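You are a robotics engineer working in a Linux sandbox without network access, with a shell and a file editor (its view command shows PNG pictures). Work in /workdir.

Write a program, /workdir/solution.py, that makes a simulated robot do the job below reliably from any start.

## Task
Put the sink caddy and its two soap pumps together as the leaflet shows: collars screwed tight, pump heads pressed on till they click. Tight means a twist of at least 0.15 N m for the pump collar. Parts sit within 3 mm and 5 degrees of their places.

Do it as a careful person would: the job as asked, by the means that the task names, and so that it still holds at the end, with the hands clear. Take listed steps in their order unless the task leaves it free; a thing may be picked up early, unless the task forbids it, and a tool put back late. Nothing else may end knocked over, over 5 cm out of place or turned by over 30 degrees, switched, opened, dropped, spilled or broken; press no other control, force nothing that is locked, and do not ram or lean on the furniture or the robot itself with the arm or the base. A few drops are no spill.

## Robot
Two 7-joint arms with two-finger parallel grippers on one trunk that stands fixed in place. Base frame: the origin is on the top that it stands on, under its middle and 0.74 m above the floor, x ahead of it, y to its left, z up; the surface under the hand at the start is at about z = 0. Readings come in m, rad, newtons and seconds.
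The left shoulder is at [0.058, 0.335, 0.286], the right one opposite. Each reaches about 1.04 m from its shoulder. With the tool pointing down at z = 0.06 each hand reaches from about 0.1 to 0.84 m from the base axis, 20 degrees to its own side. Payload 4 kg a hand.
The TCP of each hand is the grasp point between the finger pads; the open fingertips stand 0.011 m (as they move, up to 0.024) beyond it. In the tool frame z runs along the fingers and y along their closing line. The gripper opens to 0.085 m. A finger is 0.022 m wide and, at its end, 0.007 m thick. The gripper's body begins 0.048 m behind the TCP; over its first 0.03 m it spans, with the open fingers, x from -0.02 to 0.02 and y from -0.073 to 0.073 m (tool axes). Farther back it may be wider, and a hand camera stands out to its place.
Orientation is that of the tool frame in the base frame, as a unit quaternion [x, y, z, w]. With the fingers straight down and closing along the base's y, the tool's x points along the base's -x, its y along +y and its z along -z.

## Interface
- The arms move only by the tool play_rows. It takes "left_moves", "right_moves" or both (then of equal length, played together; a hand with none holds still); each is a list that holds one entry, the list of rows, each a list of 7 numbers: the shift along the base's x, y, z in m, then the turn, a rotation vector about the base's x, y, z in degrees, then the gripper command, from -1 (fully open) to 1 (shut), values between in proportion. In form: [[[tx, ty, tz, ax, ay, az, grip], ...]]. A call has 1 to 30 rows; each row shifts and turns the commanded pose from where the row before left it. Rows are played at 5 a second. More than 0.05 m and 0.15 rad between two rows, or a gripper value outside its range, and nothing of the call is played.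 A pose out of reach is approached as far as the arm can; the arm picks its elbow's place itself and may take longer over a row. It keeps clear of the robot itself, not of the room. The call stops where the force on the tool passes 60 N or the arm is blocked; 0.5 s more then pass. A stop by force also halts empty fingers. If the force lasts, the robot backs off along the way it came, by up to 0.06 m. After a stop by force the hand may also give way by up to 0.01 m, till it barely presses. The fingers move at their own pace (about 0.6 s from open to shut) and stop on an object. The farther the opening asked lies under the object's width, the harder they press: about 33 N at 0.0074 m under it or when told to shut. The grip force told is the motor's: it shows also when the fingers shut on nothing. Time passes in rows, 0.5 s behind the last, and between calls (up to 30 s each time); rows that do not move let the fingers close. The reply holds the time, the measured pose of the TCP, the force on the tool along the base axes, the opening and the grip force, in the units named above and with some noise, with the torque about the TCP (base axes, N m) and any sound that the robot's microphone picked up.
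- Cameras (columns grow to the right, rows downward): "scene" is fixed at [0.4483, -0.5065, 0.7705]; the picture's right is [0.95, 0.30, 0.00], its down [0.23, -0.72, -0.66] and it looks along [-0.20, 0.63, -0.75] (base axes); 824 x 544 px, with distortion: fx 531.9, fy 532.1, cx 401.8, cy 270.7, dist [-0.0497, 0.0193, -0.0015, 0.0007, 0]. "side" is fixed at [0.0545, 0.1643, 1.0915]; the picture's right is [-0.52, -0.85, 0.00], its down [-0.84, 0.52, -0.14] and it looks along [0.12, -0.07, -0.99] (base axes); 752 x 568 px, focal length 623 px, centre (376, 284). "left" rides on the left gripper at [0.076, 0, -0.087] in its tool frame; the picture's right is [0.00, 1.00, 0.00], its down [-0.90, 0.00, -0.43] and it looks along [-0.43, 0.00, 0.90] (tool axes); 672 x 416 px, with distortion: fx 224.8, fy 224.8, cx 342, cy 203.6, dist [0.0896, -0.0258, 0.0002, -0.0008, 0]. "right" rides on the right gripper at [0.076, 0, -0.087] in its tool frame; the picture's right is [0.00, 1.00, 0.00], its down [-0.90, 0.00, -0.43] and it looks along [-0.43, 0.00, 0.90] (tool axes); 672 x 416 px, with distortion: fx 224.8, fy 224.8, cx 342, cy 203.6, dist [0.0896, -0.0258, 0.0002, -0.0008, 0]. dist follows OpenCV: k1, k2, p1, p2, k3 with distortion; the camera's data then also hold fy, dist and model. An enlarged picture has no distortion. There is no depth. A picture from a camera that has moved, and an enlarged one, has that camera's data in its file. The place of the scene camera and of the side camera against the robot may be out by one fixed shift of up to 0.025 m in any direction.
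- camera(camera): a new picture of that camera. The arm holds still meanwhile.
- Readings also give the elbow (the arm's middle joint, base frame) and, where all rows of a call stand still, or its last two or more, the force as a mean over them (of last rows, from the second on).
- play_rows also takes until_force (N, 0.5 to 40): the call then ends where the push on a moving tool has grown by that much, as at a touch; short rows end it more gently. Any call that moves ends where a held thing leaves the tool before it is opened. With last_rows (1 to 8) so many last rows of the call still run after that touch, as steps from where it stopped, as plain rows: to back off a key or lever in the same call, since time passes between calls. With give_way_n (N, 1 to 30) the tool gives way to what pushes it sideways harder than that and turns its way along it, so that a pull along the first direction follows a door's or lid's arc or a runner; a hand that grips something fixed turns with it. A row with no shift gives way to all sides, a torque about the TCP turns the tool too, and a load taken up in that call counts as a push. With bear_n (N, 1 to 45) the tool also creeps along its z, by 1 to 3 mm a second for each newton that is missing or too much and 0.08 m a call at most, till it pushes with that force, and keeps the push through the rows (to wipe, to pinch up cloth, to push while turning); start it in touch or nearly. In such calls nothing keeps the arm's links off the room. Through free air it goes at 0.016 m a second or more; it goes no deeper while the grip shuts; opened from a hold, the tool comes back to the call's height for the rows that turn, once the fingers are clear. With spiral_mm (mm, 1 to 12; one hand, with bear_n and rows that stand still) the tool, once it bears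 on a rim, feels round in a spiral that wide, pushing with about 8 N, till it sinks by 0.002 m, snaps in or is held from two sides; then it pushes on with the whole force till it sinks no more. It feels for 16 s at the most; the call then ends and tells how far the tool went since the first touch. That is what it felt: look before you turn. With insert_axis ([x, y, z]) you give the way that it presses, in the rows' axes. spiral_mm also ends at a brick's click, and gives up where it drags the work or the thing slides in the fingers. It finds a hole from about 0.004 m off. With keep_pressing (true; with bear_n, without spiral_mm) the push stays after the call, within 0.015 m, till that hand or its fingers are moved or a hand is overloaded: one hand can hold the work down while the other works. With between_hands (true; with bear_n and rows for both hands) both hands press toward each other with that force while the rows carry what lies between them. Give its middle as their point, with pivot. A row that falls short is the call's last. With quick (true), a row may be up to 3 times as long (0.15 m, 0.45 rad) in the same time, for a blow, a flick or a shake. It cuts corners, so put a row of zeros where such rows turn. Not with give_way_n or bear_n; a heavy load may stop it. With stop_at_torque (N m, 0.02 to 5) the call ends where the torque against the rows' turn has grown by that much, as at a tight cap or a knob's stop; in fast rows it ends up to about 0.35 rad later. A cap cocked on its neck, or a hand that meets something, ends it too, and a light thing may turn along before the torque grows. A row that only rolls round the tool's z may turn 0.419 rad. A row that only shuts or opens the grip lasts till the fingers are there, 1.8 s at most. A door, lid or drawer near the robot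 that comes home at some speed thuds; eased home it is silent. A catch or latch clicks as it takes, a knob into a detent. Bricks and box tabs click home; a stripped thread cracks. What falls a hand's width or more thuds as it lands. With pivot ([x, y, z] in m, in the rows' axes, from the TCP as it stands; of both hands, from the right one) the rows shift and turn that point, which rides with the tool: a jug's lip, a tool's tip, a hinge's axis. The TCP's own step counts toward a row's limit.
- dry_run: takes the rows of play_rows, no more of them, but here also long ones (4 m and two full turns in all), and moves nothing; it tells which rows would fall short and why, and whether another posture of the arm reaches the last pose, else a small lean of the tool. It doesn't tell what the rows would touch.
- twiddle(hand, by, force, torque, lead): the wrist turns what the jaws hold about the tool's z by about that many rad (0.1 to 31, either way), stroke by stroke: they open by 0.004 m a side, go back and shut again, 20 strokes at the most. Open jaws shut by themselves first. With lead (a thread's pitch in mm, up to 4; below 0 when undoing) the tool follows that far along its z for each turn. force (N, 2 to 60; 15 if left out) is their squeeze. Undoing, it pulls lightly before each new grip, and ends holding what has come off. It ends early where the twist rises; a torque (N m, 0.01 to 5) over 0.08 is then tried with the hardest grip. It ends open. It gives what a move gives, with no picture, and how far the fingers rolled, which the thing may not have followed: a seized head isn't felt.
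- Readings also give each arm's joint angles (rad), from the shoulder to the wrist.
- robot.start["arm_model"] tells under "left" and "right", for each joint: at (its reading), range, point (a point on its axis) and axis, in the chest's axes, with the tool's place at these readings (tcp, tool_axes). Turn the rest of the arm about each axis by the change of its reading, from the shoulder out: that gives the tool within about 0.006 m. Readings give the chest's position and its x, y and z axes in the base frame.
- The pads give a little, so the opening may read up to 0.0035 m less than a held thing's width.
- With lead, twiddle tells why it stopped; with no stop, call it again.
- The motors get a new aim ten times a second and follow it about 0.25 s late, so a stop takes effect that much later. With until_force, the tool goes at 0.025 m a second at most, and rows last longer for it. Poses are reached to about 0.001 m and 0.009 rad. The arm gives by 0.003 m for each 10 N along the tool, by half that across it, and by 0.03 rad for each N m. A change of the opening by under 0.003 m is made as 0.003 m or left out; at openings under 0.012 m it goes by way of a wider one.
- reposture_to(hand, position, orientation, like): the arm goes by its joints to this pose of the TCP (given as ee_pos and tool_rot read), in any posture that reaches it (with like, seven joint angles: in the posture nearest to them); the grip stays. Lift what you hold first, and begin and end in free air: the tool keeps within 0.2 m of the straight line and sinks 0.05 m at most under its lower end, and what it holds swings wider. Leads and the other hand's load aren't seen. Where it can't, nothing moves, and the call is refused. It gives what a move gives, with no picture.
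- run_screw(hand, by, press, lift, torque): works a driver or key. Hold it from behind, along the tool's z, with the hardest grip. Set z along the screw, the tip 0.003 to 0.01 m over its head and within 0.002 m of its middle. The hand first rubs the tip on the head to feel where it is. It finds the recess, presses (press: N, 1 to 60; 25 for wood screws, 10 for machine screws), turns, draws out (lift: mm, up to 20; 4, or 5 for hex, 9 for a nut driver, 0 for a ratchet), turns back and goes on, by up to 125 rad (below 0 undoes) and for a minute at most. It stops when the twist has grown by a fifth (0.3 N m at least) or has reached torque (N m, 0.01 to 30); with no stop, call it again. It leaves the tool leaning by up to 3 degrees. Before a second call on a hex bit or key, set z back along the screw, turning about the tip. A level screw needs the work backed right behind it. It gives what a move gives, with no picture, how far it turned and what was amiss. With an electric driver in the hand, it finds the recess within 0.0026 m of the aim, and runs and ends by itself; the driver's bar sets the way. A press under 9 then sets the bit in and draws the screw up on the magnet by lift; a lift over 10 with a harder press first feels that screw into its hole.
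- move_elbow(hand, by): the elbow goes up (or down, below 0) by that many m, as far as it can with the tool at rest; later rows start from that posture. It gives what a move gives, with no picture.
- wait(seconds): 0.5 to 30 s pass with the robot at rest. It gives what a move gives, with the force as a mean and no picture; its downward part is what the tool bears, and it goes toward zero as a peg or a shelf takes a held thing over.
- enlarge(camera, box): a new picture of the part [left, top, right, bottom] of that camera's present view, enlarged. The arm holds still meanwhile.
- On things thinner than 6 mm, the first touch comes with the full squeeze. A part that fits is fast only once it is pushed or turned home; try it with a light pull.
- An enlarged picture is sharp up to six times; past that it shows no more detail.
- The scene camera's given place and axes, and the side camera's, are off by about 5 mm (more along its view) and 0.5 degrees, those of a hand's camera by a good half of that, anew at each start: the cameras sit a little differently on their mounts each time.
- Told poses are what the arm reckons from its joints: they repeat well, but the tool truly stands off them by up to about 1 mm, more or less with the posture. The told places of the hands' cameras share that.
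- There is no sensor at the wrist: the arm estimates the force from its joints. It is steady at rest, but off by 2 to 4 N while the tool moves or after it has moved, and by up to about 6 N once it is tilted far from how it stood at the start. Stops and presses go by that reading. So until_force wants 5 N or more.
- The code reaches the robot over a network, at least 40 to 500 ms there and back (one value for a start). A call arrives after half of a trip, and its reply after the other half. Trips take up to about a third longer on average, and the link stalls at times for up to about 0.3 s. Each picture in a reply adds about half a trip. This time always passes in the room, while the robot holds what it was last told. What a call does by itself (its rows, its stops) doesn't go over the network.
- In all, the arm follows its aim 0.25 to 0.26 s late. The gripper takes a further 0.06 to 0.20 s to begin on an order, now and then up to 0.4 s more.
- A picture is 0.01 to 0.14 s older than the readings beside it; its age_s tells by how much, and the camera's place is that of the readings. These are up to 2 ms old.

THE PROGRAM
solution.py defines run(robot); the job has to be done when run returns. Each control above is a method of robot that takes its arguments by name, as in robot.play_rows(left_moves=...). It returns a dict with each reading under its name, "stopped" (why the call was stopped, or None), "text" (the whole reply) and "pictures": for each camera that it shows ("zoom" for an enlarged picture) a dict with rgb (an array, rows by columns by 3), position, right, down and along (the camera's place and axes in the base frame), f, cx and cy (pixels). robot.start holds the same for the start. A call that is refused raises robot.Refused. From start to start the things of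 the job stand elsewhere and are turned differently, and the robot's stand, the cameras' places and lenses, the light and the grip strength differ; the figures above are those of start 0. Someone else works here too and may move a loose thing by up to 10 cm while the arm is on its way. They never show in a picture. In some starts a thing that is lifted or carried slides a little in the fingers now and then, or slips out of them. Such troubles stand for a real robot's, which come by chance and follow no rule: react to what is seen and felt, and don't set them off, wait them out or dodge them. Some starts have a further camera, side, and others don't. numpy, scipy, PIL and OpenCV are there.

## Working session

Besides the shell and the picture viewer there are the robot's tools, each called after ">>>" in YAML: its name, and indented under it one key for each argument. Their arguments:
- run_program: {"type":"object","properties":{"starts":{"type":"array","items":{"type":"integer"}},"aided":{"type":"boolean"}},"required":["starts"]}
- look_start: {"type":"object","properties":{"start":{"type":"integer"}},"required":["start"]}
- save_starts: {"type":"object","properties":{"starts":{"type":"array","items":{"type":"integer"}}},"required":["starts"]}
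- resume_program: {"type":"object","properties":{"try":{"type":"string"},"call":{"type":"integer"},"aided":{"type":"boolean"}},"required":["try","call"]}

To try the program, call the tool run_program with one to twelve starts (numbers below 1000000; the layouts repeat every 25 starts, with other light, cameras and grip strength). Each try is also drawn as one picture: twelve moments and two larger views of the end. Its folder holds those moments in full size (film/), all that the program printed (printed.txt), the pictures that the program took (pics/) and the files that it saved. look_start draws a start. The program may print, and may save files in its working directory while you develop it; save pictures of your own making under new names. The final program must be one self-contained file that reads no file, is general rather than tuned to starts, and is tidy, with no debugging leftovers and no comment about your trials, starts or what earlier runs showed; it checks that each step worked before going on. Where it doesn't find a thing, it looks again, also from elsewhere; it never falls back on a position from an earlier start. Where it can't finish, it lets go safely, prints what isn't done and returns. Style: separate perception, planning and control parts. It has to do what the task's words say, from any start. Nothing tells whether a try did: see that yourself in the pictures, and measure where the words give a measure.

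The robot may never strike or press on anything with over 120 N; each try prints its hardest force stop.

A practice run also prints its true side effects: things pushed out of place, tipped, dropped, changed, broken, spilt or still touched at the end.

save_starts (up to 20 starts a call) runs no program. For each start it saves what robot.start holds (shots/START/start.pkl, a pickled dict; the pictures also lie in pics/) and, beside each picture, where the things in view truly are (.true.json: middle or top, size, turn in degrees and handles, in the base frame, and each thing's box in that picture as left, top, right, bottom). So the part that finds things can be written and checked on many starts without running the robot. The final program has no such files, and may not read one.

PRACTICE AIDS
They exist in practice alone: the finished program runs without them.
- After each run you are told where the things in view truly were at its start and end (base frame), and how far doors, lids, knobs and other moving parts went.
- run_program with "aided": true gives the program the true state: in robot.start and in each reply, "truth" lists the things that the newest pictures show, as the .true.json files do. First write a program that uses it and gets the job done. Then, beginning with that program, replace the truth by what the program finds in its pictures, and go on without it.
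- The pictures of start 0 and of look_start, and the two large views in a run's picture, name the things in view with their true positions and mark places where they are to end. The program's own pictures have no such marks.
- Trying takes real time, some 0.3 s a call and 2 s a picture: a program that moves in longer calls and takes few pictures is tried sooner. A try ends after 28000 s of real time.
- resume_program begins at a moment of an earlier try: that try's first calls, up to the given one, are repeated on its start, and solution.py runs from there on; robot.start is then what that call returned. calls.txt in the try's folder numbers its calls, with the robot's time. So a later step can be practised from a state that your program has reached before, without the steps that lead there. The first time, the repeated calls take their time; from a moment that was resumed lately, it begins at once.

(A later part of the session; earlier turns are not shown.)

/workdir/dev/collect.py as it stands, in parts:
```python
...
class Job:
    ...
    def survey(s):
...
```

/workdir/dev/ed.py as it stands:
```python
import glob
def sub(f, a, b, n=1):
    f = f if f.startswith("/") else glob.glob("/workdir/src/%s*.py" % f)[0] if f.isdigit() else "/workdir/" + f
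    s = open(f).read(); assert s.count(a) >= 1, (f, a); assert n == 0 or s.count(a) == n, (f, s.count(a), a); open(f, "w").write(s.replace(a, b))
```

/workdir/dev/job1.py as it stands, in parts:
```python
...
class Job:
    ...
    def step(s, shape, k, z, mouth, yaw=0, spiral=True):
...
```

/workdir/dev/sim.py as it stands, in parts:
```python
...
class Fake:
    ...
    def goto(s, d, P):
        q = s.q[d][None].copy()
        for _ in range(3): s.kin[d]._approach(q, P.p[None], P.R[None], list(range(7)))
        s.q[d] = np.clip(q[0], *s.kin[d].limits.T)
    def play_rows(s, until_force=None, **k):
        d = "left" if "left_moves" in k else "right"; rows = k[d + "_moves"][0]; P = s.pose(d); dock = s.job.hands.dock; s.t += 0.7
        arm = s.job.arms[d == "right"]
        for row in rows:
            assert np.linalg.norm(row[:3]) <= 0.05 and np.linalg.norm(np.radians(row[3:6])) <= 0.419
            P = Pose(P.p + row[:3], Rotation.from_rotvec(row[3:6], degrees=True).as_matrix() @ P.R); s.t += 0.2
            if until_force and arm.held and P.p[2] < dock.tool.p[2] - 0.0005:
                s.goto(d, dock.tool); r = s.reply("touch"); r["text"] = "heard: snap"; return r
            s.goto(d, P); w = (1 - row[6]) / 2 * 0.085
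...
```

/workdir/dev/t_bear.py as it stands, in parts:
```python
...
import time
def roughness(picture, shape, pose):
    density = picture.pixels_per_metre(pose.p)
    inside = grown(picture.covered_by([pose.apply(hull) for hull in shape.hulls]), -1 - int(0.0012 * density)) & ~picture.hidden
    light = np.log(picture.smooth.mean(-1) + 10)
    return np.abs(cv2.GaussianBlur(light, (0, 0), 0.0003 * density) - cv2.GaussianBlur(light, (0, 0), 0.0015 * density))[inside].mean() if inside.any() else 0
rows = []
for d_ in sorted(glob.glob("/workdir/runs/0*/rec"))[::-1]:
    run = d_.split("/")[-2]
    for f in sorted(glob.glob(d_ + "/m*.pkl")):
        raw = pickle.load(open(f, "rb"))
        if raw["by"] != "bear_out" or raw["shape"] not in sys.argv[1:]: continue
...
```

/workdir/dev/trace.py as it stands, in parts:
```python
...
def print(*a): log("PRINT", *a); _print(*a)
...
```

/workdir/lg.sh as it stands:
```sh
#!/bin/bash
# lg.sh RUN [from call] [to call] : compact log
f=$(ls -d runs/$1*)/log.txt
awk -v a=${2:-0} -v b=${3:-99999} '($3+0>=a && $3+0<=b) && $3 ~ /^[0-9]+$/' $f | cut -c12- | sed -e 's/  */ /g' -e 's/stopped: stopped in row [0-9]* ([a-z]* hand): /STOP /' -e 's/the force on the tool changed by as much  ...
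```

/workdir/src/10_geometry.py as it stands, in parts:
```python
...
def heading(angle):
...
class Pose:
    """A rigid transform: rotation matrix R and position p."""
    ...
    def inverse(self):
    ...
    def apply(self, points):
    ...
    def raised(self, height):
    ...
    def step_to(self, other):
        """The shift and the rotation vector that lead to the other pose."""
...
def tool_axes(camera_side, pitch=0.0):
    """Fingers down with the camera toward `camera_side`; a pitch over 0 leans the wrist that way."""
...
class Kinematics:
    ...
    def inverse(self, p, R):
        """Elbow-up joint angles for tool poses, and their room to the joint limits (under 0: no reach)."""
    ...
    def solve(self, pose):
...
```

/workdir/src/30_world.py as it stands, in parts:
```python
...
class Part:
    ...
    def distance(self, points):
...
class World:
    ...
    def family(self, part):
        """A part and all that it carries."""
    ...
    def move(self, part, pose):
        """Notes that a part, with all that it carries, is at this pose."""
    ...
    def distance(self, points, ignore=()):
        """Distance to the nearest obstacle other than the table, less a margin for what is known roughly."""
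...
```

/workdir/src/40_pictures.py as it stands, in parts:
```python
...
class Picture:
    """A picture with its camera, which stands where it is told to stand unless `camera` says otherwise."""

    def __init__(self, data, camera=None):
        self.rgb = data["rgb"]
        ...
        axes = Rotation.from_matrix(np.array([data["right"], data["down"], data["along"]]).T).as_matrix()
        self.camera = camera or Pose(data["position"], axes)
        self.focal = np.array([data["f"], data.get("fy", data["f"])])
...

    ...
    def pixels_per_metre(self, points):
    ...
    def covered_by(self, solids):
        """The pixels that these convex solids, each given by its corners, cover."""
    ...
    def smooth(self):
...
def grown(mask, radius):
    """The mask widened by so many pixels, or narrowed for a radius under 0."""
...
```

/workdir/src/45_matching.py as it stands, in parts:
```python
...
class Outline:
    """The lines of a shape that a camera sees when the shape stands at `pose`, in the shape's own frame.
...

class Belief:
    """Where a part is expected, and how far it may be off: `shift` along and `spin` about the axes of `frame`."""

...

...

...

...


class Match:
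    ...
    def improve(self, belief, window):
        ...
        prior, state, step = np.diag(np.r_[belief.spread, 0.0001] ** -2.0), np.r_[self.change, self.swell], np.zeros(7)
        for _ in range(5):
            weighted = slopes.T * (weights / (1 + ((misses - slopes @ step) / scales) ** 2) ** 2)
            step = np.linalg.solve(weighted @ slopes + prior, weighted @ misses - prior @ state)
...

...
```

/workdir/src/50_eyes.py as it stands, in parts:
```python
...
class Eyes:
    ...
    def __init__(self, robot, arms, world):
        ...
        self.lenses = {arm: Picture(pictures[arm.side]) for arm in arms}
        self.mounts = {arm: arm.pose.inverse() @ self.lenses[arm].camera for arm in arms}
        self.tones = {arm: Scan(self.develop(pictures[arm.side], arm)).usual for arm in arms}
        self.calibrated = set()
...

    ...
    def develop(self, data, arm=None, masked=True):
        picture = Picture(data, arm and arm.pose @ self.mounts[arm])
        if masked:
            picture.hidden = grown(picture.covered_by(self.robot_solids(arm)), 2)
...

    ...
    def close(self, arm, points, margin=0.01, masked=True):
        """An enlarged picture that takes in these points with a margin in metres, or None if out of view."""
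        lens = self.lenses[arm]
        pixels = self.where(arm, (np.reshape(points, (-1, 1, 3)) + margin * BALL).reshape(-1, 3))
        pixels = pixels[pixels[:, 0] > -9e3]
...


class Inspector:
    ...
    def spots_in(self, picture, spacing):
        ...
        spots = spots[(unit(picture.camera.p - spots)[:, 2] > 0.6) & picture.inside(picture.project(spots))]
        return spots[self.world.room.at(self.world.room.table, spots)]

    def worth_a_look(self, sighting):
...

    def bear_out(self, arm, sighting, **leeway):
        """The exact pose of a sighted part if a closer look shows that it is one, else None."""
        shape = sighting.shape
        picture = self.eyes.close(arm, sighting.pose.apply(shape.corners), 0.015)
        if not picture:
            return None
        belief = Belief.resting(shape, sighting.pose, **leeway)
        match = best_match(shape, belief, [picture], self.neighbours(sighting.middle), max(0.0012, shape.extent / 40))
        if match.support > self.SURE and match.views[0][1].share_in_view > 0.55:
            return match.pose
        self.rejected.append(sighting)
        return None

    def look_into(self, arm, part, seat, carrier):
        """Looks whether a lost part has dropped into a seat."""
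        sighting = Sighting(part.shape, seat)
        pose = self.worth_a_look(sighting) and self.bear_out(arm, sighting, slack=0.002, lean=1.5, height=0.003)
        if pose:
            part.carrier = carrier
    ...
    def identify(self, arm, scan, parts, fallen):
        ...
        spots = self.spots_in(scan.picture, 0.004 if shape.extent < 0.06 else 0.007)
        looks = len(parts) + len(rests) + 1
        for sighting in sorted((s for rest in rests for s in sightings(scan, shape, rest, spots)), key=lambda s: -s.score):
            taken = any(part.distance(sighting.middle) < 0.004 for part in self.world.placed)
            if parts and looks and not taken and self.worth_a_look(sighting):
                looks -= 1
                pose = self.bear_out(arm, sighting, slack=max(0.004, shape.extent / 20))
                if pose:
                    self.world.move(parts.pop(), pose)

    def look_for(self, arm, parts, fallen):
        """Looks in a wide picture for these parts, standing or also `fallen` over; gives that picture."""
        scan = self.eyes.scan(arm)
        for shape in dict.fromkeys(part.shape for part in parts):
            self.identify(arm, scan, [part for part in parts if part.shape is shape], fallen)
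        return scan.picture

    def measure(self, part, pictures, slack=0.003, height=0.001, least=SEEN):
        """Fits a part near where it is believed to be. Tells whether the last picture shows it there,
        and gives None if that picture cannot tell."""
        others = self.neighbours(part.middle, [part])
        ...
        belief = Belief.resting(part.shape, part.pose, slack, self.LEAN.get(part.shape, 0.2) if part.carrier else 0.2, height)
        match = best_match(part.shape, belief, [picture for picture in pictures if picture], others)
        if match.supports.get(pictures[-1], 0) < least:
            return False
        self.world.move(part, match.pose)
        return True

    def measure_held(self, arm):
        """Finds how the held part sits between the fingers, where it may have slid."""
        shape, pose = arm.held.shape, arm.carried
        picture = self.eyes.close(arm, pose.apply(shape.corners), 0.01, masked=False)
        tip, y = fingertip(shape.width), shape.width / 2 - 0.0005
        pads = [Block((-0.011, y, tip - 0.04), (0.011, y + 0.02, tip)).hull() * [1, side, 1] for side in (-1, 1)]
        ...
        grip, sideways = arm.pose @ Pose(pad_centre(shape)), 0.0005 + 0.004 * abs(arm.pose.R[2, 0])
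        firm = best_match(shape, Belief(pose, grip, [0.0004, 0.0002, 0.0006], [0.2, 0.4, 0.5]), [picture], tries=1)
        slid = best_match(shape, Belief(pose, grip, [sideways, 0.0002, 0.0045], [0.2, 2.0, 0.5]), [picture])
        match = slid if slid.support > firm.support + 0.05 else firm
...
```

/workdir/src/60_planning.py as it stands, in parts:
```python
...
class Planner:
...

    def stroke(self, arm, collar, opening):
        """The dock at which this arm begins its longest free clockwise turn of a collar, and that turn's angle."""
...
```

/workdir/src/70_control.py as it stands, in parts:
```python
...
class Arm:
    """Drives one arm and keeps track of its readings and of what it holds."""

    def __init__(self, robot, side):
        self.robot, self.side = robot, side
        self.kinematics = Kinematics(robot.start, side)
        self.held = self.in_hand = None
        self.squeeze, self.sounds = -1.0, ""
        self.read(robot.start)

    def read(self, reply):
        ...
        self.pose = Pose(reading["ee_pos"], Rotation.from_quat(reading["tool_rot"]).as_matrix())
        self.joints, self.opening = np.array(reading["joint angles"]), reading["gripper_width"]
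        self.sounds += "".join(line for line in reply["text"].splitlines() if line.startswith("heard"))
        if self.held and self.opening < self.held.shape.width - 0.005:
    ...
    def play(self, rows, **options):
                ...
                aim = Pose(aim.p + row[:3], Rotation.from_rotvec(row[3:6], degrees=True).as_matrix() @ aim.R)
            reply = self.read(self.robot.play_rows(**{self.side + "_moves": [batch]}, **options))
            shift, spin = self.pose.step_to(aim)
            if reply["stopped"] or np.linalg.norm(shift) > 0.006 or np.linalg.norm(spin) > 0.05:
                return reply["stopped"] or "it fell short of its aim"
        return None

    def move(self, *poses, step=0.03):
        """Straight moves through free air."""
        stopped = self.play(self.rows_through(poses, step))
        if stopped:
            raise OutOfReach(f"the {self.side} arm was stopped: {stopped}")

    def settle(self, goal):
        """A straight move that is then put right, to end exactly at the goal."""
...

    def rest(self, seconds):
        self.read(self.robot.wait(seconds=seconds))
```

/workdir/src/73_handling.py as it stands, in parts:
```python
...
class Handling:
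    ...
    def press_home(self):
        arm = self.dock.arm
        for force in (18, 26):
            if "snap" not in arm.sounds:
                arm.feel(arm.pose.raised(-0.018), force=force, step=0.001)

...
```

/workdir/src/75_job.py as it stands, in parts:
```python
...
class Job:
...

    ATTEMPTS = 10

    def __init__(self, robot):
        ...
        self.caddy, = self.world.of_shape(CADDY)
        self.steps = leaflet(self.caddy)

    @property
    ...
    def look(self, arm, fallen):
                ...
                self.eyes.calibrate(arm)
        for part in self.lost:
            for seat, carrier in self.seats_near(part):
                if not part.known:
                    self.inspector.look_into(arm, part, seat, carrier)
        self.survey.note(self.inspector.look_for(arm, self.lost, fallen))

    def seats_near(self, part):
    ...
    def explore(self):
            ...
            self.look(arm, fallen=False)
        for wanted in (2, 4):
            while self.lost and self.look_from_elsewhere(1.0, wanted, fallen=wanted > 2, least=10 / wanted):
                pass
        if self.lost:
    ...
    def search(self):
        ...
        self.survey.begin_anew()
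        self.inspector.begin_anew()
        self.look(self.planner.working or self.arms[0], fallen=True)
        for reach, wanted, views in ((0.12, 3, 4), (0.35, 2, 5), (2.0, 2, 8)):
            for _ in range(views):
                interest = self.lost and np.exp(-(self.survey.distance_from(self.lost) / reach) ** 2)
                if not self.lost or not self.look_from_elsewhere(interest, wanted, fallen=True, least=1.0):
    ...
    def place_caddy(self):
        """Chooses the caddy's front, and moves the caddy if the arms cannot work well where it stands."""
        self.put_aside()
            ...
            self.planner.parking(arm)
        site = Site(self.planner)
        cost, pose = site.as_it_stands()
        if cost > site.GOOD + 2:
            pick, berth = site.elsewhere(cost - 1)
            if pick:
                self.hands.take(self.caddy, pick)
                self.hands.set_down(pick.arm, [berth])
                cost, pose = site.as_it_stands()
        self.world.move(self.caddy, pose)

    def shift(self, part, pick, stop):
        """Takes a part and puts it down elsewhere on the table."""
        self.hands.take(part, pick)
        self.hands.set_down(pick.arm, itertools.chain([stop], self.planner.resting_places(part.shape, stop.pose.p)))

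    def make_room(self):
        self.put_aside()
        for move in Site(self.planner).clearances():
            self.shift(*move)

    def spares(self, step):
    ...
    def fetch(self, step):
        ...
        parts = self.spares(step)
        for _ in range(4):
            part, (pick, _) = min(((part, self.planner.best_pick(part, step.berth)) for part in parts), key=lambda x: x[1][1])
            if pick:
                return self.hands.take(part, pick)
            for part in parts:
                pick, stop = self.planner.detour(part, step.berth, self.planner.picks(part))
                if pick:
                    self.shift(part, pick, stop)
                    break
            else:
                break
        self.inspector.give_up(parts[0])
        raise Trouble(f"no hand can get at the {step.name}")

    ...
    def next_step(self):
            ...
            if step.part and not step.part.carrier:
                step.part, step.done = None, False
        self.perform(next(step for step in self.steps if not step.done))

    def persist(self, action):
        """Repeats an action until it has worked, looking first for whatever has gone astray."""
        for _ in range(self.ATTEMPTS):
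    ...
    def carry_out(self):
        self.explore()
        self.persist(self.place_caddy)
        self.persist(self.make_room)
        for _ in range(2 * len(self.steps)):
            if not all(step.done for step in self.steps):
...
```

View /workdir/tmp/m1.png

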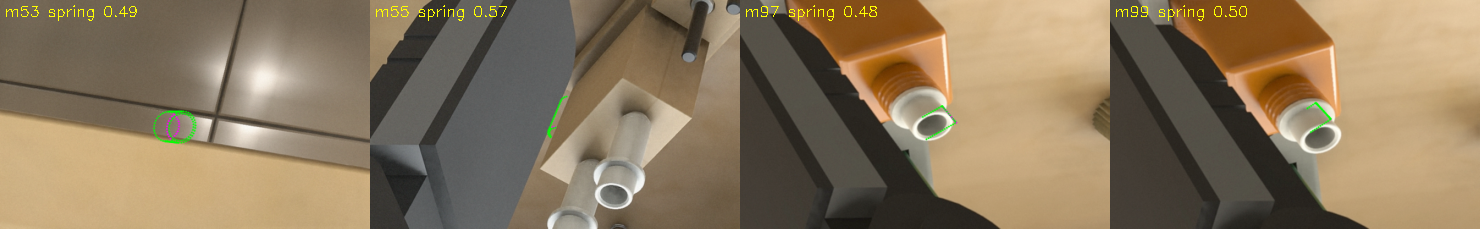

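```bash
cd /workdir/dev; python3 - <<'E'
from ed import sub
sub("70", '''        self.squeeze, self.sounds = -1.0, ""
''', '''        self.squeeze, self.sounds, self.swaying = -1.0, "", False
''')
sub("70", '''        self.joints, self.opening = np.array(reading["joint angles"]), reading["gripper_width"]
''', '''        self.joints, self.opening = np.array(reading["joint angles"]), reading["gripper_width"]
''')
sub("70", '''            reply = self.read(self.robot.play_rows(**{self.side + "_moves": [batch]}, **options))
''', '''            self.swaying = bool(np.any(np.array(batch)[:, :6]))
            reply = self.read(self.robot.play_rows(**{self.side + "_moves": [batch]}, **options))
''')
sub("70", '''            shift, spin = self.pose.step_to(aim)
            if reply["stopped"] or np.linalg.norm(shift) > 0.006 or np.linalg.norm(spin) > 0.05:
                return reply["stopped"] or "it fell short of its aim"
''', '''            shift, spin = self.pose.step_to(aim)
            if reply["stopped"] or np.linalg.norm(shift) > 0.006 or np.linalg.norm(spin) > 0.05:
                return reply["stopped"] or self.FELL_SHORT
''')
sub("70", '''    """Drives one arm and keeps track of its readings and of what it holds."""

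''', '''    """Drives one arm and keeps track of its readings and of what it holds."""

    FELL_SHORT = "it fell short of its aim"

''')
sub("70", '''        stopped = self.play(self.rows_through(poses, step))
        if stopped:
''', '''        stopped = self.play(self.rows_through(poses, step))
        if stopped == self.FELL_SHORT and math.dist(self.pose.p, poses[-1].p) < 0.02:
            stopped = self.play(self.rows_through(poses[-1:], step))
        if stopped:
''')
sub("70", '''        for _ in range(3):
            shift, spin = self.pose.step_to(goal)
            if np.linalg.norm(shift) > 0.0003 or np.linalg.norm(spin) > 0.004:
                self.move(goal, step=0.02)
''', '''        for _ in range(3):
            shift, spin = self.pose.step_to(goal)
            if np.linalg.norm(shift) > 0.0003 or np.linalg.norm(spin) > 0.004:
                self.move(goal, goal, goal, step=0.02)

    def steady(self):
        """Lets the arm come to rest; a move's last reading is taken a little before that."""
        if self.swaying:
            self.rest(0.5)
''')
sub("70", '''            self.swaying = bool(np.any(np.array(batch)[:, :6]))
''', '''            self.swaying = np.abs(np.array(batch)[-2:, :6]).max() > 1e-6
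''')
sub("70", '''            return False
        if self.read(reply)''', '''            return False
        self.swaying = True
        if self.read(reply)''')
sub("70", '''    def rest(self, seconds):
''', '''    def rest(self, seconds):
        self.swaying = False
''')
sub("50", '''        self.mounts = {arm: arm.pose.inverse() @ self.lenses[arm].camera for arm in arms}
''', '''        self.told_mounts = {arm: arm.pose.inverse() @ self.lenses[arm].camera for arm in arms}
        self.mounts = dict(self.told_mounts)
''')
sub("50", '''        picture = Picture(data, arm and arm.pose @ self.mounts[arm])
''', '''        """Makes a picture of a camera's data. A hand camera's axes tell the hand's turn finer than the arm does."""
        picture = Picture(data)
        if arm:
            arm.pose = Pose(arm.pose.p, picture.camera.R @ self.told_mounts[arm].R.T)
            picture.camera = arm.pose @ self.mounts[arm]
''')
sub("40", '''    """A picture with its camera, which stands where it is told to stand unless `camera` says otherwise."""

    def __init__(self, data, camera=None):''', '''    """A picture with its camera, and a mask of the pixels that the robot itself hides."""

    def __init__(self, data):''')
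sub("40", "camera or Pose(data", "Pose(data")
sub("50", '''        lens = self.lenses[arm]
        pixels = self.where(arm, (np''', '''        arm.steady()
        lens = self.lenses[arm]
        pixels = self.where(arm, (np''')
sub("50", '''        shape, pose = arm.held.shape, arm.carried
        picture = self.eyes.close(arm, pose.apply(shape.corners), 0.01, masked=False)
''', '''        picture = self.eyes.close(arm, arm.pose.apply(arm.load), 0.01, masked=False)
        shape, pose = arm.held.shape, arm.carried
''')
sub("50", '''        match = best_match(part.shape, belief, [picture for picture in pictures if picture], others)
        if match.supports.get(pictures[-1], 0) < least:
''', '''        match = best_match(part.shape, belief, [picture for picture in pictures if picture], others)
        if match.supports.get(pictures[-1], 0) < least + 0.15 and any(pictures[:-1]):
            alone = best_match(part.shape, belief, pictures[-1:], others)
            match = alone if alone.support > match.supports.get(pictures[-1], 0) + 0.12 else match
        if match.supports.get(pictures[-1], 0) < least:
''')
sub("50", '''        return spots[self.world.room.at(self.world.room.table, spots)]
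''', '''        return spots[self.world.room.at(grown(self.world.room.table, -2), spots)]
''')
sub("50", '''    def bear_out(self, arm, sighting, **leeway):
        """The exact pose of a sighted part if a closer look shows that it is one, else None."""
        shape = sighting.shape
        picture = self.eyes.close(arm, sighting.pose.apply(shape.corners), 0.015)
        if not picture:
            return None
        belief = Belief.resting(shape, sighting.pose, **leeway)
        match = best_match(shape, belief, [picture], self.neighbours(sighting.middle), max(0.0012, shape.extent / 40))
        if match.support > self.SURE and match.views[0][1].share_in_view > 0.55:
            return match.pose
''', '''    def bear_out(self, arm, scan, sighting, in_view, **leeway):
        """The exact pose of a sighted part if so much of it is in view and a closer look shows that it is one."""
        shape, others = sighting.shape, self.neighbours(sighting.middle)
        if not self.worth_a_look(sighting) or Outline(shape, sighting.pose, scan.picture, others).share_in_view < in_view:
            return None
        picture = self.eyes.close(arm, sighting.pose.apply(shape.corners), 0.02)
        if not picture:
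            return None
        belief = Belief.resting(shape, sighting.pose, **leeway)
        match = best_match(shape, belief, [picture], others, max(0.0012, shape.extent / 40))
        if (match.support > self.SURE and match.views[0][1].share_in_view > 0.9 * in_view
                and (shape is not SPRING or roughness(picture, shape, match.pose) > 0.048)):
            return match.pose
''')
sub("50", '''    def look_into(self, arm, part, seat, carrier):
        """Looks whether a lost part has dropped into a seat."""
        sighting = Sighting(part.shape, seat)
        pose = self.worth_a_look(sighting) and self.bear_out(arm, sighting, slack=0.002, lean=1.5, height=0.003)
''', '''    def look_into(self, arm, scan, part, seat, carrier):
        """Looks whether a lost part has dropped into a seat."""
        pose = self.bear_out(arm, scan, Sighting(part.shape, seat), 0.12, slack=0.002, lean=1.5, height=0.003)
''')
sub("50", '''        looks = len(parts) + len(rests) + 1
        for sighting in sorted((s for rest in rests for s in sightings(scan, shape, rest, spots)), key=lambda s: -s.score):
            taken = any(part.distance(sighting.middle) < 0.004 for part in self.world.placed)
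            if parts and looks and not taken and self.worth_a_look(sighting):
                looks -= 1
                pose = self.bear_out(arm, sighting, slack=max(0.004, shape.extent / 20))
                if pose:
                    self.world.move(parts.pop(), pose)

    def look_for(self, arm, parts, fallen):
        """Looks in a wide picture for these parts, standing or also `fallen` over; gives that picture."""
        scan = self.eyes.scan(arm)
        for shape in dict.fromkeys(part.shape for part in parts):
            self.identify(arm, scan, [part for part in parts if part.shape is shape], fallen)
        return scan.picture
''', '''        enough = len(self.rejected) + len(rests) + 2
        for sighting in sorted((s for rest in rests for s in sightings(scan, shape, rest, spots)), key=lambda s: -s.score):
            taken = any(part.distance(sighting.middle) < 0.004 for part in self.world.placed)
            if parts and len(self.rejected) < enough and not taken:
                pose = self.bear_out(arm, scan, sighting, 0.6, slack=max(0.005, shape.extent / 14))
                if pose:
                    self.world.move(parts.pop(), pose)

    def look_for(self, arm, scan, parts, fallen):
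        """Looks in a wide picture for these parts, standing or also `fallen` over."""
        for shape in dict.fromkeys(part.shape for part in parts):
            self.identify(arm, scan, [part for part in parts if part.shape is shape], fallen)
''')
sub("45", '''class Belief:
''', '''def roughness(picture, shape, pose):
    """How much the brightness ripples within a shape's outline, as it does on a spring's coils."""
    density, light = picture.pixels_per_metre(pose.p), np.log(picture.smooth.mean(-1) + 10)
    inside = grown(picture.covered_by([pose.apply(hull) for hull in shape.hulls]), -1 - int(0.0012 * density))
    fine, coarse = (cv2.GaussianBlur(light, (0, 0), reach * density) for reach in (0.0003, 0.0015))
    return np.abs(fine - coarse)[inside].sum() / max(1, inside.sum())


class Belief:
''')
sub("75", '''        for part in self.lost:
            for seat, carrier in self.seats_near(part):
                if not part.known:
                    self.inspector.look_into(arm, part, seat, carrier)
        self.survey.note(self.inspector.look_for(arm, self.lost, fallen))
''', '''        scan = self.eyes.scan(arm)
        self.survey.note(scan.picture)
        for part in self.lost:
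            for seat, carrier in self.seats_near(part):
                if not part.known:
                    self.inspector.look_into(arm, scan, part, seat, carrier)
        self.inspector.look_for(arm, scan, self.lost, fallen)
''')
sub("75", '''        for wanted in (2, 4):
            while''', '''        for wanted in (2, 4):
            self.inspector.begin_anew()
            while''')
sub("75", '''        self.inspector.begin_anew()
        self.look(self.planner.working or self.arms[0], fallen=True)
        for reach, wanted, views in ((0.12, 3, 4), (0.35, 2, 5), (2.0, 2, 8)):
            for''', '''        self.inspector.begin_anew()
        self.look(self.planner.working or self.arms[0], fallen=True)
        for reach, wanted, views in ((0.12, 3, 4), (0.35, 2, 5), (2.0, 2, 8)):
            self.inspector.begin_anew()
            for''')
E
sed -n 1,200p sim.py | cut -c1-220
```

```text
"""offline run of the job's logic with a kinematic robot and perfect sight"""
from rec import *
import time, traceback
G = source(); globals().update({k: v for k, v in G.items() if not k.startswith("__")})
np.set_printoptions(precision=3, suppress=True, linewidth=200)
VERBOSE = os.environ.get("V")
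class Fake:
    class Refused(Exception): pass
    def __init__(s, k):
        s.start = pickle.load(open(f"/workdir/shots/{k}/start.pkl", "rb")); s.t = 0; s.n = dict(rows=0, repost=0)
        s.kin = {d: Kinematics(s.start, d) for d in ("left", "right")}
        s.q = {d: np.array(s.start[d + "_joint angles"]) for d in s.kin}; s.w = {d: 0.085 for d in s.kin}; s.turned = 0
    def pose(s, d): p, R, _, _ = s.kin[d].forward(s.q[d][None]); return Pose(p[0], R[0])
    def reply(s, stopped=None, **more):
        r = dict(stopped=stopped, text="", **more)
        for d in s.kin:
            P = s.pose(d); r.update({d + "_ee_pos": P.p, d + "_tool_rot": Rotation.from_matrix(P.R).as_quat(), d + "_joint angles": s.q[d].copy(), d + "_gripper_width": s.w[d]})
        return r
    def goto(s, d, P):
        q = s.q[d][None].copy()
        for _ in range(3): s.kin[d]._approach(q, P.p[None], P.R[None], list(range(7)))
        s.q[d] = np.clip(q[0], *s.kin[d].limits.T)
    def play_rows(s, until_force=None, **k):
        d = "left" if "left_moves" in k else "right"; rows = k[d + "_moves"][0]; P = s.pose(d); dock = s.job.hands.dock; s.t += 0.7
        arm = s.job.arms[d == "right"]
        for row in rows:
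            assert np.linalg.norm(row[:3]) <= 0.05 and np.linalg.norm(np.radians(row[3:6])) <= 0.419
            P = Pose(P.p + row[:3], Rotation.from_rotvec(row[3:6], degrees=True).as_matrix() @ P.R); s.t += 0.2
            if until_force and arm.held and P.p[2] < dock.tool.p[2] - 0.0005:
                s.goto(d, dock.tool); r = s.reply("touch"); r["text"] = "heard: snap"; return r
            s.goto(d, P); w = (1 - row[6]) / 2 * 0.085
            s.w[d] = dock.shape.width if row[6] == 1 and dock else (s.w[d] if row[6] == 1 else w)
        return s.reply()
    def reposture_to(s, hand, position, orientation, like):
        s.t += 1.25 + 2.8 * np.abs(s.q[hand] - like).max(); s.n["repost"] += 1
        s.q[hand] = np.array(like); s.goto(hand, Pose(position, Rotation.from_quat(orientation).as_matrix())); return s.reply()
    def twiddle(s, hand, by, **k):
        s.t += 4.5 + 2 * by; s.turned += by; done = s.turned > 18.8
        P = s.pose(hand)
        for a in np.linspace(0, by, 12): s.goto(hand, P.spun(a))
        if done: s.turned = 0
        return s.reply("torque" if done else None, **{"fingers rolled": by})
    def wait(s, seconds): return s.reply()
def simulate(k, change=None):
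    robot = Fake(k); job = robot.job = Job(robot); data = pickle.load(open(f"/workdir/tmp/room{k}.pkl", "rb"))
    job.world.room.__dict__.update(data["room"])
    for part, (p, R) in zip(job.world.parts, data["poses"]): part.pose, part.known = Pose(p, R), True
    job.explore = lambda: None
    site_cost = Site.cost
    def cost(self, pose):
        c = site_cost(self, pose)
        if VERBOSE: print("site", pose.p, "%.0f" % math.degrees(pose.yaw), c)
        return c
    Site.cost = cost
    job.eyes.close = lambda *a, **k: None
    job.inspector.measure = lambda *a, **k: True
    job.inspector.measure_held = lambda *a, **k: None
    job.inspector.seated = lambda *a, **k: 0.0
    if change: change(job)
    notes = []
    enter = job.hands.enter
    def logged(dock):
        tilt = math.degrees(math.acos(min(1, -dock.tool.R[2, 2]))) * np.sign(dock.tool.R[2, 0])
        notes.append("%s%s:%s%.0f(%.1f)" % ("+" if dock.arm.held else "", dock.shape.name[:4], dock.arm.side[0], tilt, dock.cost))
        if VERBOSE: print(notes[-1], dock.tool.p, "t %.0f cpu %.0f" % (robot.t, time.process_time()), flush=True)
        enter(dock)
    job.hands.enter = logged
    route = job.planner.route
    def why(arm, goal):
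        r = route(arm, goal)
        if r is None and VERBOSE:
            P = job.planner; q = np.array([arm.joints, arm.kinematics.solve(goal)[0]]); g, h = P.gaps(arm, q, arm.opening, arm.load, other_arm=True); g0, _ = P.gaps(arm, q, arm.opening, arm.load)
            print("  NO ROUTE", arm.side, arm.pose.p, "->", goal.p, "gaps", g.min(1), g.argmin(1), "without other", g0.min(1), g0.argmin(1), "other", P.other(arm).pose.p, "q", q[0], q[1])
        return r
    job.planner.route = why
    c0 = time.process_time()
    try: job.carry_out()
    except Trouble as e: print("FAILED", e)
    job.stand_clear(); Site.cost = site_cost
    print(k, "done", sum(s.done for s in job.steps), "t %.0f cpu %.0f" % (robot.t, time.process_time() - c0), robot.n, "parked", len(job.hands.parked)); print("   ", " ".join(notes), flush=True)
    return job
if __name__ == "__main__":
    for k in map(int, sys.argv[1:]): simulate(k)
```

```bash
cd /workdir/dev; export OMP_NUM_THREADS=1; python3 - <<'E'
from sim import *
r = Fake(7); k = r.kin["right"]
print(k.limits.T, k.upper, k.fore, k.hand, k.shoulder)
for rad in (0.12, 0.14, 0.16, 0.18, 0.2, 0.22, 0.24, 0.26, 0.28, 0.7, 0.72, 0.74, 0.76, 0.78, 0.8):
    out = []
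    for z in (0.12, 0.16, 0.2):
        P = Pose(k.shoulder * [1, 1, 0] + heading(-0.36) * rad + UP * z, tool_axes(-0.36))
        q, room = k.solve(P); out.append("%s %.2f" % (q[[1, 3, 5]], room))
    print(rad, *out)
E
```

```text
[[-3.054 -2.199 -3.054  0.035 -3.054 -2.042 -3.054]
 [ 3.054  2.199  3.054  2.531  3.054  2.042  3.054]] 0.42078871335812806 0.3144232410467903 0.3096001802401543 [ 0.06  -0.33   0.286]
0.12 [-0.074  2.715  0.5  ] -0.18 [-0.24   2.608  0.773] -0.08 [-0.349  2.497  0.993] 0.03
0.14 [-0.022  2.67   0.493] -0.14 [-0.178  2.571  0.748] -0.04 [-0.285  2.465  0.96 ] 0.07
0.16 [0.025 2.623 0.493] -0.09 [-0.12   2.53   0.731] 0.00 [-0.224  2.43   0.935] 0.10
0.18 [0.069 2.573 0.499] -0.04 [-0.067  2.487  0.721] 0.04 [-0.167  2.391  0.917] 0.14
0.2 [0.11  2.522 0.509] 0.01 [-0.017  2.441  0.716] 0.09 [-0.113  2.35   0.904] 0.18
0.22 [0.149 2.469 0.522] 0.06 [0.03  2.393 0.717] 0.14 [-0.062  2.307  0.896] 0.22
0.24 [0.187 2.415 0.539] 0.12 [0.075 2.344 0.722] 0.19 [-0.013  2.261  0.893] 0.27
0.26 [0.223 2.36  0.558] 0.17 [0.118 2.292 0.73 ] 0.24 [0.034 2.213 0.894] 0.32
0.28 [0.258 2.304 0.579] 0.23 [0.16  2.239 0.742] 0.29 [0.08  2.163 0.898] 0.37
0.7 [1.162 0.484 1.495] 0.18 [1.159 0.364 1.618] 0.06 [1.224 0.087 1.83 ] -0.21
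0.72 [1.321 0.124 1.696] -0.18 [1.263 0.101 1.776] -1.00 [ 1.416 -0.089  2.051] -1.00
0.74 [ 1.522 -0.089  1.941] -1.00 [ 1.537 -0.089  1.993] -1.00 [ 1.487 -0.089  2.043] -1.00
0.76 [ 1.594 -0.089  1.936] -1.00 [ 1.543 -0.089  1.986] -1.00 [ 1.494 -0.089  2.036] -1.00
0.78 [ 1.598 -0.089  1.931] -1.00 [ 1.549 -0.089  1.981] -1.00 [ 1.501 -0.089  2.029] -1.00
0.8 [ 1.603 -0.089  1.927] -1.00 [ 1.555 -0.089  1.975] -1.00 [ 1.508 -0.089  2.022] -1.00
```

```bash
cd /workdir; W=200 ./lg.sh 022_start25 505 545 | grep -v bear_out | cut -c1-150
```

```text
 509 976 twiddle by 2.97 rolled 2.967 stopped None [0.3754 0.0928 0.134 ]
 514 992 twiddle by 2.97 rolled 2.967 stopped None [0.3753 0.0936 0.135 ]
 519 1009 twiddle by 2.97 rolled 2.967 stopped None [0.3757 0.0928 0.1345]
 524 1025 twiddle by 2.97 rolled 2.967 stopped None [0.3741 0.0934 0.1346]
 529 1041 twiddle by 2.97 rolled 2.967 stopped None [0.375 0.0934 0.1341]
 534 1063 twiddle by 2.97 rolled 1.204 stopped the twist at the wrist rose to the torque asked for [0.3748 0.0937 0.1365]
 537 1066 m149 measure collar sup ['0.66'] change 0.4 -0.2 1.6 0.0 -0.2 0.0 err -0.3 0.8 1.3 yaw 0.0 tilt 0.0/0
 538 1068 confirm collar for the green bottle [-0.6727 1.5271 1.6005] yaw -10.0
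 538 1068 STEP head for the amber bottle
 539 1070 dock get head left [ 0.504 -0.0044 -0.0002] tilt -15 cost 1.1
 543 1085 route left 3 off 0.08
 544 1085 m150 measure head sup ['0.89'] change -0.3 -1.6 -0.0 -0.1 0.0 1.0 err 1.3 1.2 -0.2 yaw -0.1 tilt 0.1/0
```

```bash
cd /workdir; W=200 ./lg.sh 022_start25 560 612 | grep -v bear_out | cut -c1-150 | grep -A14 "dock put head"
```

```text
 572 1141 dock put head left [0.226 0.0622 0.1481] tilt -0 cost 1.4
 576 1151 m158 measure plunger sup ['0.59'] change 2.1 0.6 0.0 1.2 -1.3 0.0 err 0.3 1.4 -0.2 yaw 0.0 tilt 1.2/0
 579 1153 m159 measure_held head sup ['0.61'] change -1.0 -0.0 -2.1 -0.0 -0.1 0.0 err -0.5 1.2 -0.5 yaw -5.9 tilt 0.3/2
 579 1153 m160 measure_held head sup ['0.62'] change -0.1 -0.0 -3.1 -0.0 -2.0 -0.1 err -0.3 0.3 0.5 yaw -5.7 tilt 2.2/2
 583 1161 STOP touch {'until_force': 6.0} [0.228 0.0612 0.1823] F [-0.5, -0.3, -0.3]
 583 1161 lower (0.02, 0.0) {'step': 0.002} left 7.5
 584 1166 HEARD ['heard: snap']
 584 1166 STOP touch {'until_force': 18} [0.2279 0.0607 0.1742] F [-0.6, 0.4, 3.3]
 588 1170 m161 measure head sup ['0.83'] change -0.8 -0.6 0.8 0.6 -0.5 5.7 err -0.7 1.0 -0.1 yaw 0.3 tilt 0.7/1
 589 1172 confirm head for the amber bottle [-1.0245 0.0696 0.8267] yaw 5.7
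 590 1173 dock get head left [0.2265 0.0629 0.1489] tilt -15 cost 0.9
 592 1175 m162 measure head sup ['0.88'] change -0.1 0.0 0.4 -0.0 0.1 -0.5 err -0.7 1.0 0.3 yaw -0.2 tilt 0.9/1
 594 1177 m163 measure head sup ['0.89', '0.75'] change -0.0 0.1 0.1 0.0 0.1 0.1 err -0.6 0.9 0.3 yaw -0.1 tilt 0.9/1
 599 1185 grip head 0.0255
 606 1193 m164 measure head sup ['0.89'] change -0.9 0.9 0.5 0.1 -0.3 0.1 err -0.1 1.4 -0.4 yaw 0.6 tilt 0.4/0
```

```bash
cd /workdir/dev; python3 - <<'E'
from ed import sub
sub("73", '''        for force in (18, 26):
            if "snap" not in arm.sounds:
                arm.feel(arm.pose.raised(-0.018), force=force, step=0.001)''', '''        for force in (12, 18, 26):
            if "snap" not in arm.sounds:
                arm.feel(arm.pose.raised(-0.016), force=force, step=0.001)''')
sub("50", '''[sideways, 0.0002, 0.0045], [0.2, 2.0, 0.5]), [picture])''', '''[sideways, 0.0002, 0.0045], [0.2, 2.0, swing]), [picture])''')
sub("50", '''        firm = best_match(''', '''        swing = 3.0 if shape is HEAD else 0.5
        firm = best_match(''')
sub("60", '''    def stroke(self, arm, collar, opening):''', '''    def clearing(self, part):
        """A loose neighbour that keeps the hands from a part, with a pick for it and a berth farther off; or None."""
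        def is_spared_by(neighbour):
            neighbour.known = False
            picks = self.picks(part)
            neighbour.known = True
            return bool(picks)

        gaps = {other: part.distance(other.corners).min() for other in self.world.placed
                if other is not part and not other.carrier and other.shape not in (CADDY, STAND)}
        for neighbour in sorted((n for n in gaps if gaps[n] < 0.1), key=lambda n: gaps[n] - is_spared_by(n)):
            picks = self.picks(neighbour)
            for stop in self.resting_places(neighbour.shape, neighbour.pose.p) if picks else ():
                if part.distance(stop.pose.p) > 0.12 and stop.pose.R[2, 2] > neighbour.pose.R[2, 2] - 0.5:
                    pick, _ = self.best_pick(neighbour, stop, picks)
                    if pick:
                        return neighbour, pick, stop
        return None

    def stroke(self, arm, collar, opening):''')
sub("75", '''        self.steps = leaflet(self.caddy)
''', '''        self.steps, self.site = leaflet(self.caddy), None
''')
sub("75", '''        site = Site(self.planner)
        cost, pose = site.as_it_stands()
        if cost > site.GOOD + 2:
            pick, berth = site.elsewhere(cost - 1)
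            if pick:
                self.hands.take(self.caddy, pick)
                self.hands.set_down(pick.arm, [berth])
                cost, pose = site.as_it_stands()
        self.world.move(self.caddy, pose)
''', '''        site = Site(self.planner)
        cost, pose = site.as_it_stands()
        for _ in range(3 * (cost > site.GOOD + 2)):
            pick, berth = site.elsewhere(cost - 1)
            if pick:
                self.hands.take(self.caddy, pick)
                self.hands.set_down(pick.arm, [berth])
                cost, pose = site.as_it_stands()
            if pick or np.isfinite(cost) or not self.clear_around(self.caddy):
                break
        self.world.move(self.caddy, pose)
        for move in site.clearances():
            self.shift(*move)
        self.site = pose
''')
sub("75", '''    def make_room(self):
        self.put_aside()
        for move in Site(self.planner).clearances():
            self.shift(*move)
''', '''    def clear_around(self, part):
        """Moves a neighbour out of the hands' way to a part; tells whether there was one to move."""
        move = self.planner.clearing(part)
        if move:
            self.shift(*move)
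        return bool(move)
''')
sub("75", '''        """Chooses the caddy's front, and moves the caddy if the arms cannot work well where it stands."""''', '''        """Chooses the caddy's front, moves it if the arms cannot work well where it stands, and makes room."""''')
sub("75", '''        for _ in range(4):
            part, (pick, _)''', '''        for _ in range(5):
            part, (pick, _)''')
sub("75", '''            for part in parts:
                pick, stop = self.planner.detour(part, step.berth, self.planner.picks(part))
                if pick:
                    self.shift(part, pick, stop)
                    break
            else:
                break
        self.inspector.give_up(parts[0])
''', '''            detours = ((part, *self.planner.detour(part, step.berth, self.planner.picks(part))) for part in parts)
            move = next((move for move in detours if move[1]), None)
            if move:
                self.shift(*move)
            elif not any(map(self.clear_around, parts)):
                break
        self.inspector.give_up(parts[0])
''')
sub("75", '''                step.part, step.done = None, False
''', '''                step.part, step.done = None, False
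        if len(self.world.family(self.caddy)) == 1 and not (self.site and math.dist(self.site.p, self.caddy.pose.p) < 0.01
                                                            and self.site.R[:, 0] @ self.caddy.pose.R[:, 0] > 0.99):
            self.place_caddy()
''')
sub("75", '''        self.persist(self.place_caddy)
        self.persist(self.make_room)
''', '')
sub("75", '''    try:
        job.carry_out()
    except (Trouble, robot.Refused) as trouble:
        print(f"Cannot go on: {trouble}.")
    job.stand_clear()
''', '''    try:
        job.carry_out()
    except (Trouble, robot.Refused) as trouble:
        print(f"Cannot go on: {trouble}.")
    finally:
        job.stand_clear()
''')
sub("75", "ATTEMPTS = 10", "ATTEMPTS = 14")
E
export OMP_NUM_THREADS=1; python3 sim.py 0 7 & python3 sim.py 3 5; wait
```

```text
0 done 14 t 724 cpu 30 {'rows': 0, 'repost': 17} parked 2
    ambe:r0(0.6) +ambe:r0(0.1) gree:l0(0.5) +gree:l0(0.2) barr:l0(0.2) +barr:l0(0.9) barr:l0(0.0) +barr:l0(0.5) spri:r0(0.5) +spri:r0(0.5) spri:r-15(0.6) +spri:r-15(0.8) plun:l0(0.7) +plun:l0(0.6) plun:l0(0.8) +plun:l0(0.2) coll:r0(0.5) +coll:r0(0.8) coll:r0(0.4) coll:r-15(1.0) +coll:r-15(1.3) coll:r0(0.4) head:r15(0.6) +head:r15(1.2) head:l0(2.1) +head:l0(0.8) cup:r-15(1.1) +cup:r-15(0.4) cup:r0(0.1) +cup:r0(2.0) brus:r0(0.6) +brus:r0(1.0)
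3 done 14 t 812 cpu 31 {'rows': 0, 'repost': 33} parked 2
    ambe:r0(0.5) +ambe:r0(0.4) gree:r30(1.3) +gree:r30(1.0) barr:l-15(1.1) +barr:l-15(1.0) barr:l-30(1.1) +barr:l-30(1.4) spri:r0(0.4) +spri:r0(0.5) spri:l-15(0.9) +spri:l-15(1.2) plun:l0(0.6) +plun:l0(1.0) plun:l15(1.7) +plun:l15(1.1) coll:r0(0.4) +coll:r0(0.9) coll:r0(0.5) coll:r0(0.9) +coll:r0(0.8) coll:r0(0.4) head:r0(0.8) +head:r0(0.9) head:l-15(1.3) +head:l-15(1.5) cup:r-15(1.1) +cup:r-15(0.6) cup:r0(0.2) +cup:r0(2.1) brus:l0(0.3) +brus:l0(2.5)
7 done 14 t 715 cpu 24 {'rows': 0, 'repost': 22} parked 2
    cadd:r-45(2.6) +cadd:r-45(1.7) ambe:r-15(0.7) +ambe:r-15(0.7) gree:r0(0.1) +gree:r0(0.7) barr:r-15(0.7) +barr:r-15(0.9) barr:r-15(0.7) +barr:r-15(0.8) spri:r0(0.1) +spri:r0(1.0) spri:r-15(1.1) +spri:r-15(1.0) plun:r-30(1.9) +plun:r-30(1.0) plun:r-15(2.4) +plun:r-15(0.6) coll:r0(0.2) +coll:r0(1.3) coll:r0(0.8) coll:r0(0.5) +coll:r0(1.3) coll:r0(0.8) head:r0(0.9) +head:r0(1.5) head:r-30(4.6) +head:r-30(4.2) cup:r0(0.1) +cup:r0(2.6) brus:r0(0.3) +brus:r0(1.7)
5 done 14 t 828 cpu 23 {'rows': 0, 'repost': 40} parked 2
    ambe:r0(0.7) +ambe:r0(0.1) gree:r0(0.3) +gree:r0(0.2) barr:l15(0.9) +barr:l15(1.0) barr:l15(0.6) +barr:l15(0.9) spri:l0(0.2) +spri:l0(1.0) spri:r15(0.9) +spri:r15(0.8) plun:l0(1.3) +plun:l0(0.7) plun:l0(1.2) +plun:l0(0.5) coll:l15(0.6) +coll:l15(1.4) coll:r0(0.4) coll:r-15(1.2) +coll:r-15(1.3) coll:r0(0.5) head:r0(0.3) +head:r0(0.7) head:r15(0.7) +head:r15(1.1) cup:l0(4.4) +cup:l0(2.5) brus:r30(1.2) +brus:r30(2.6)
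```

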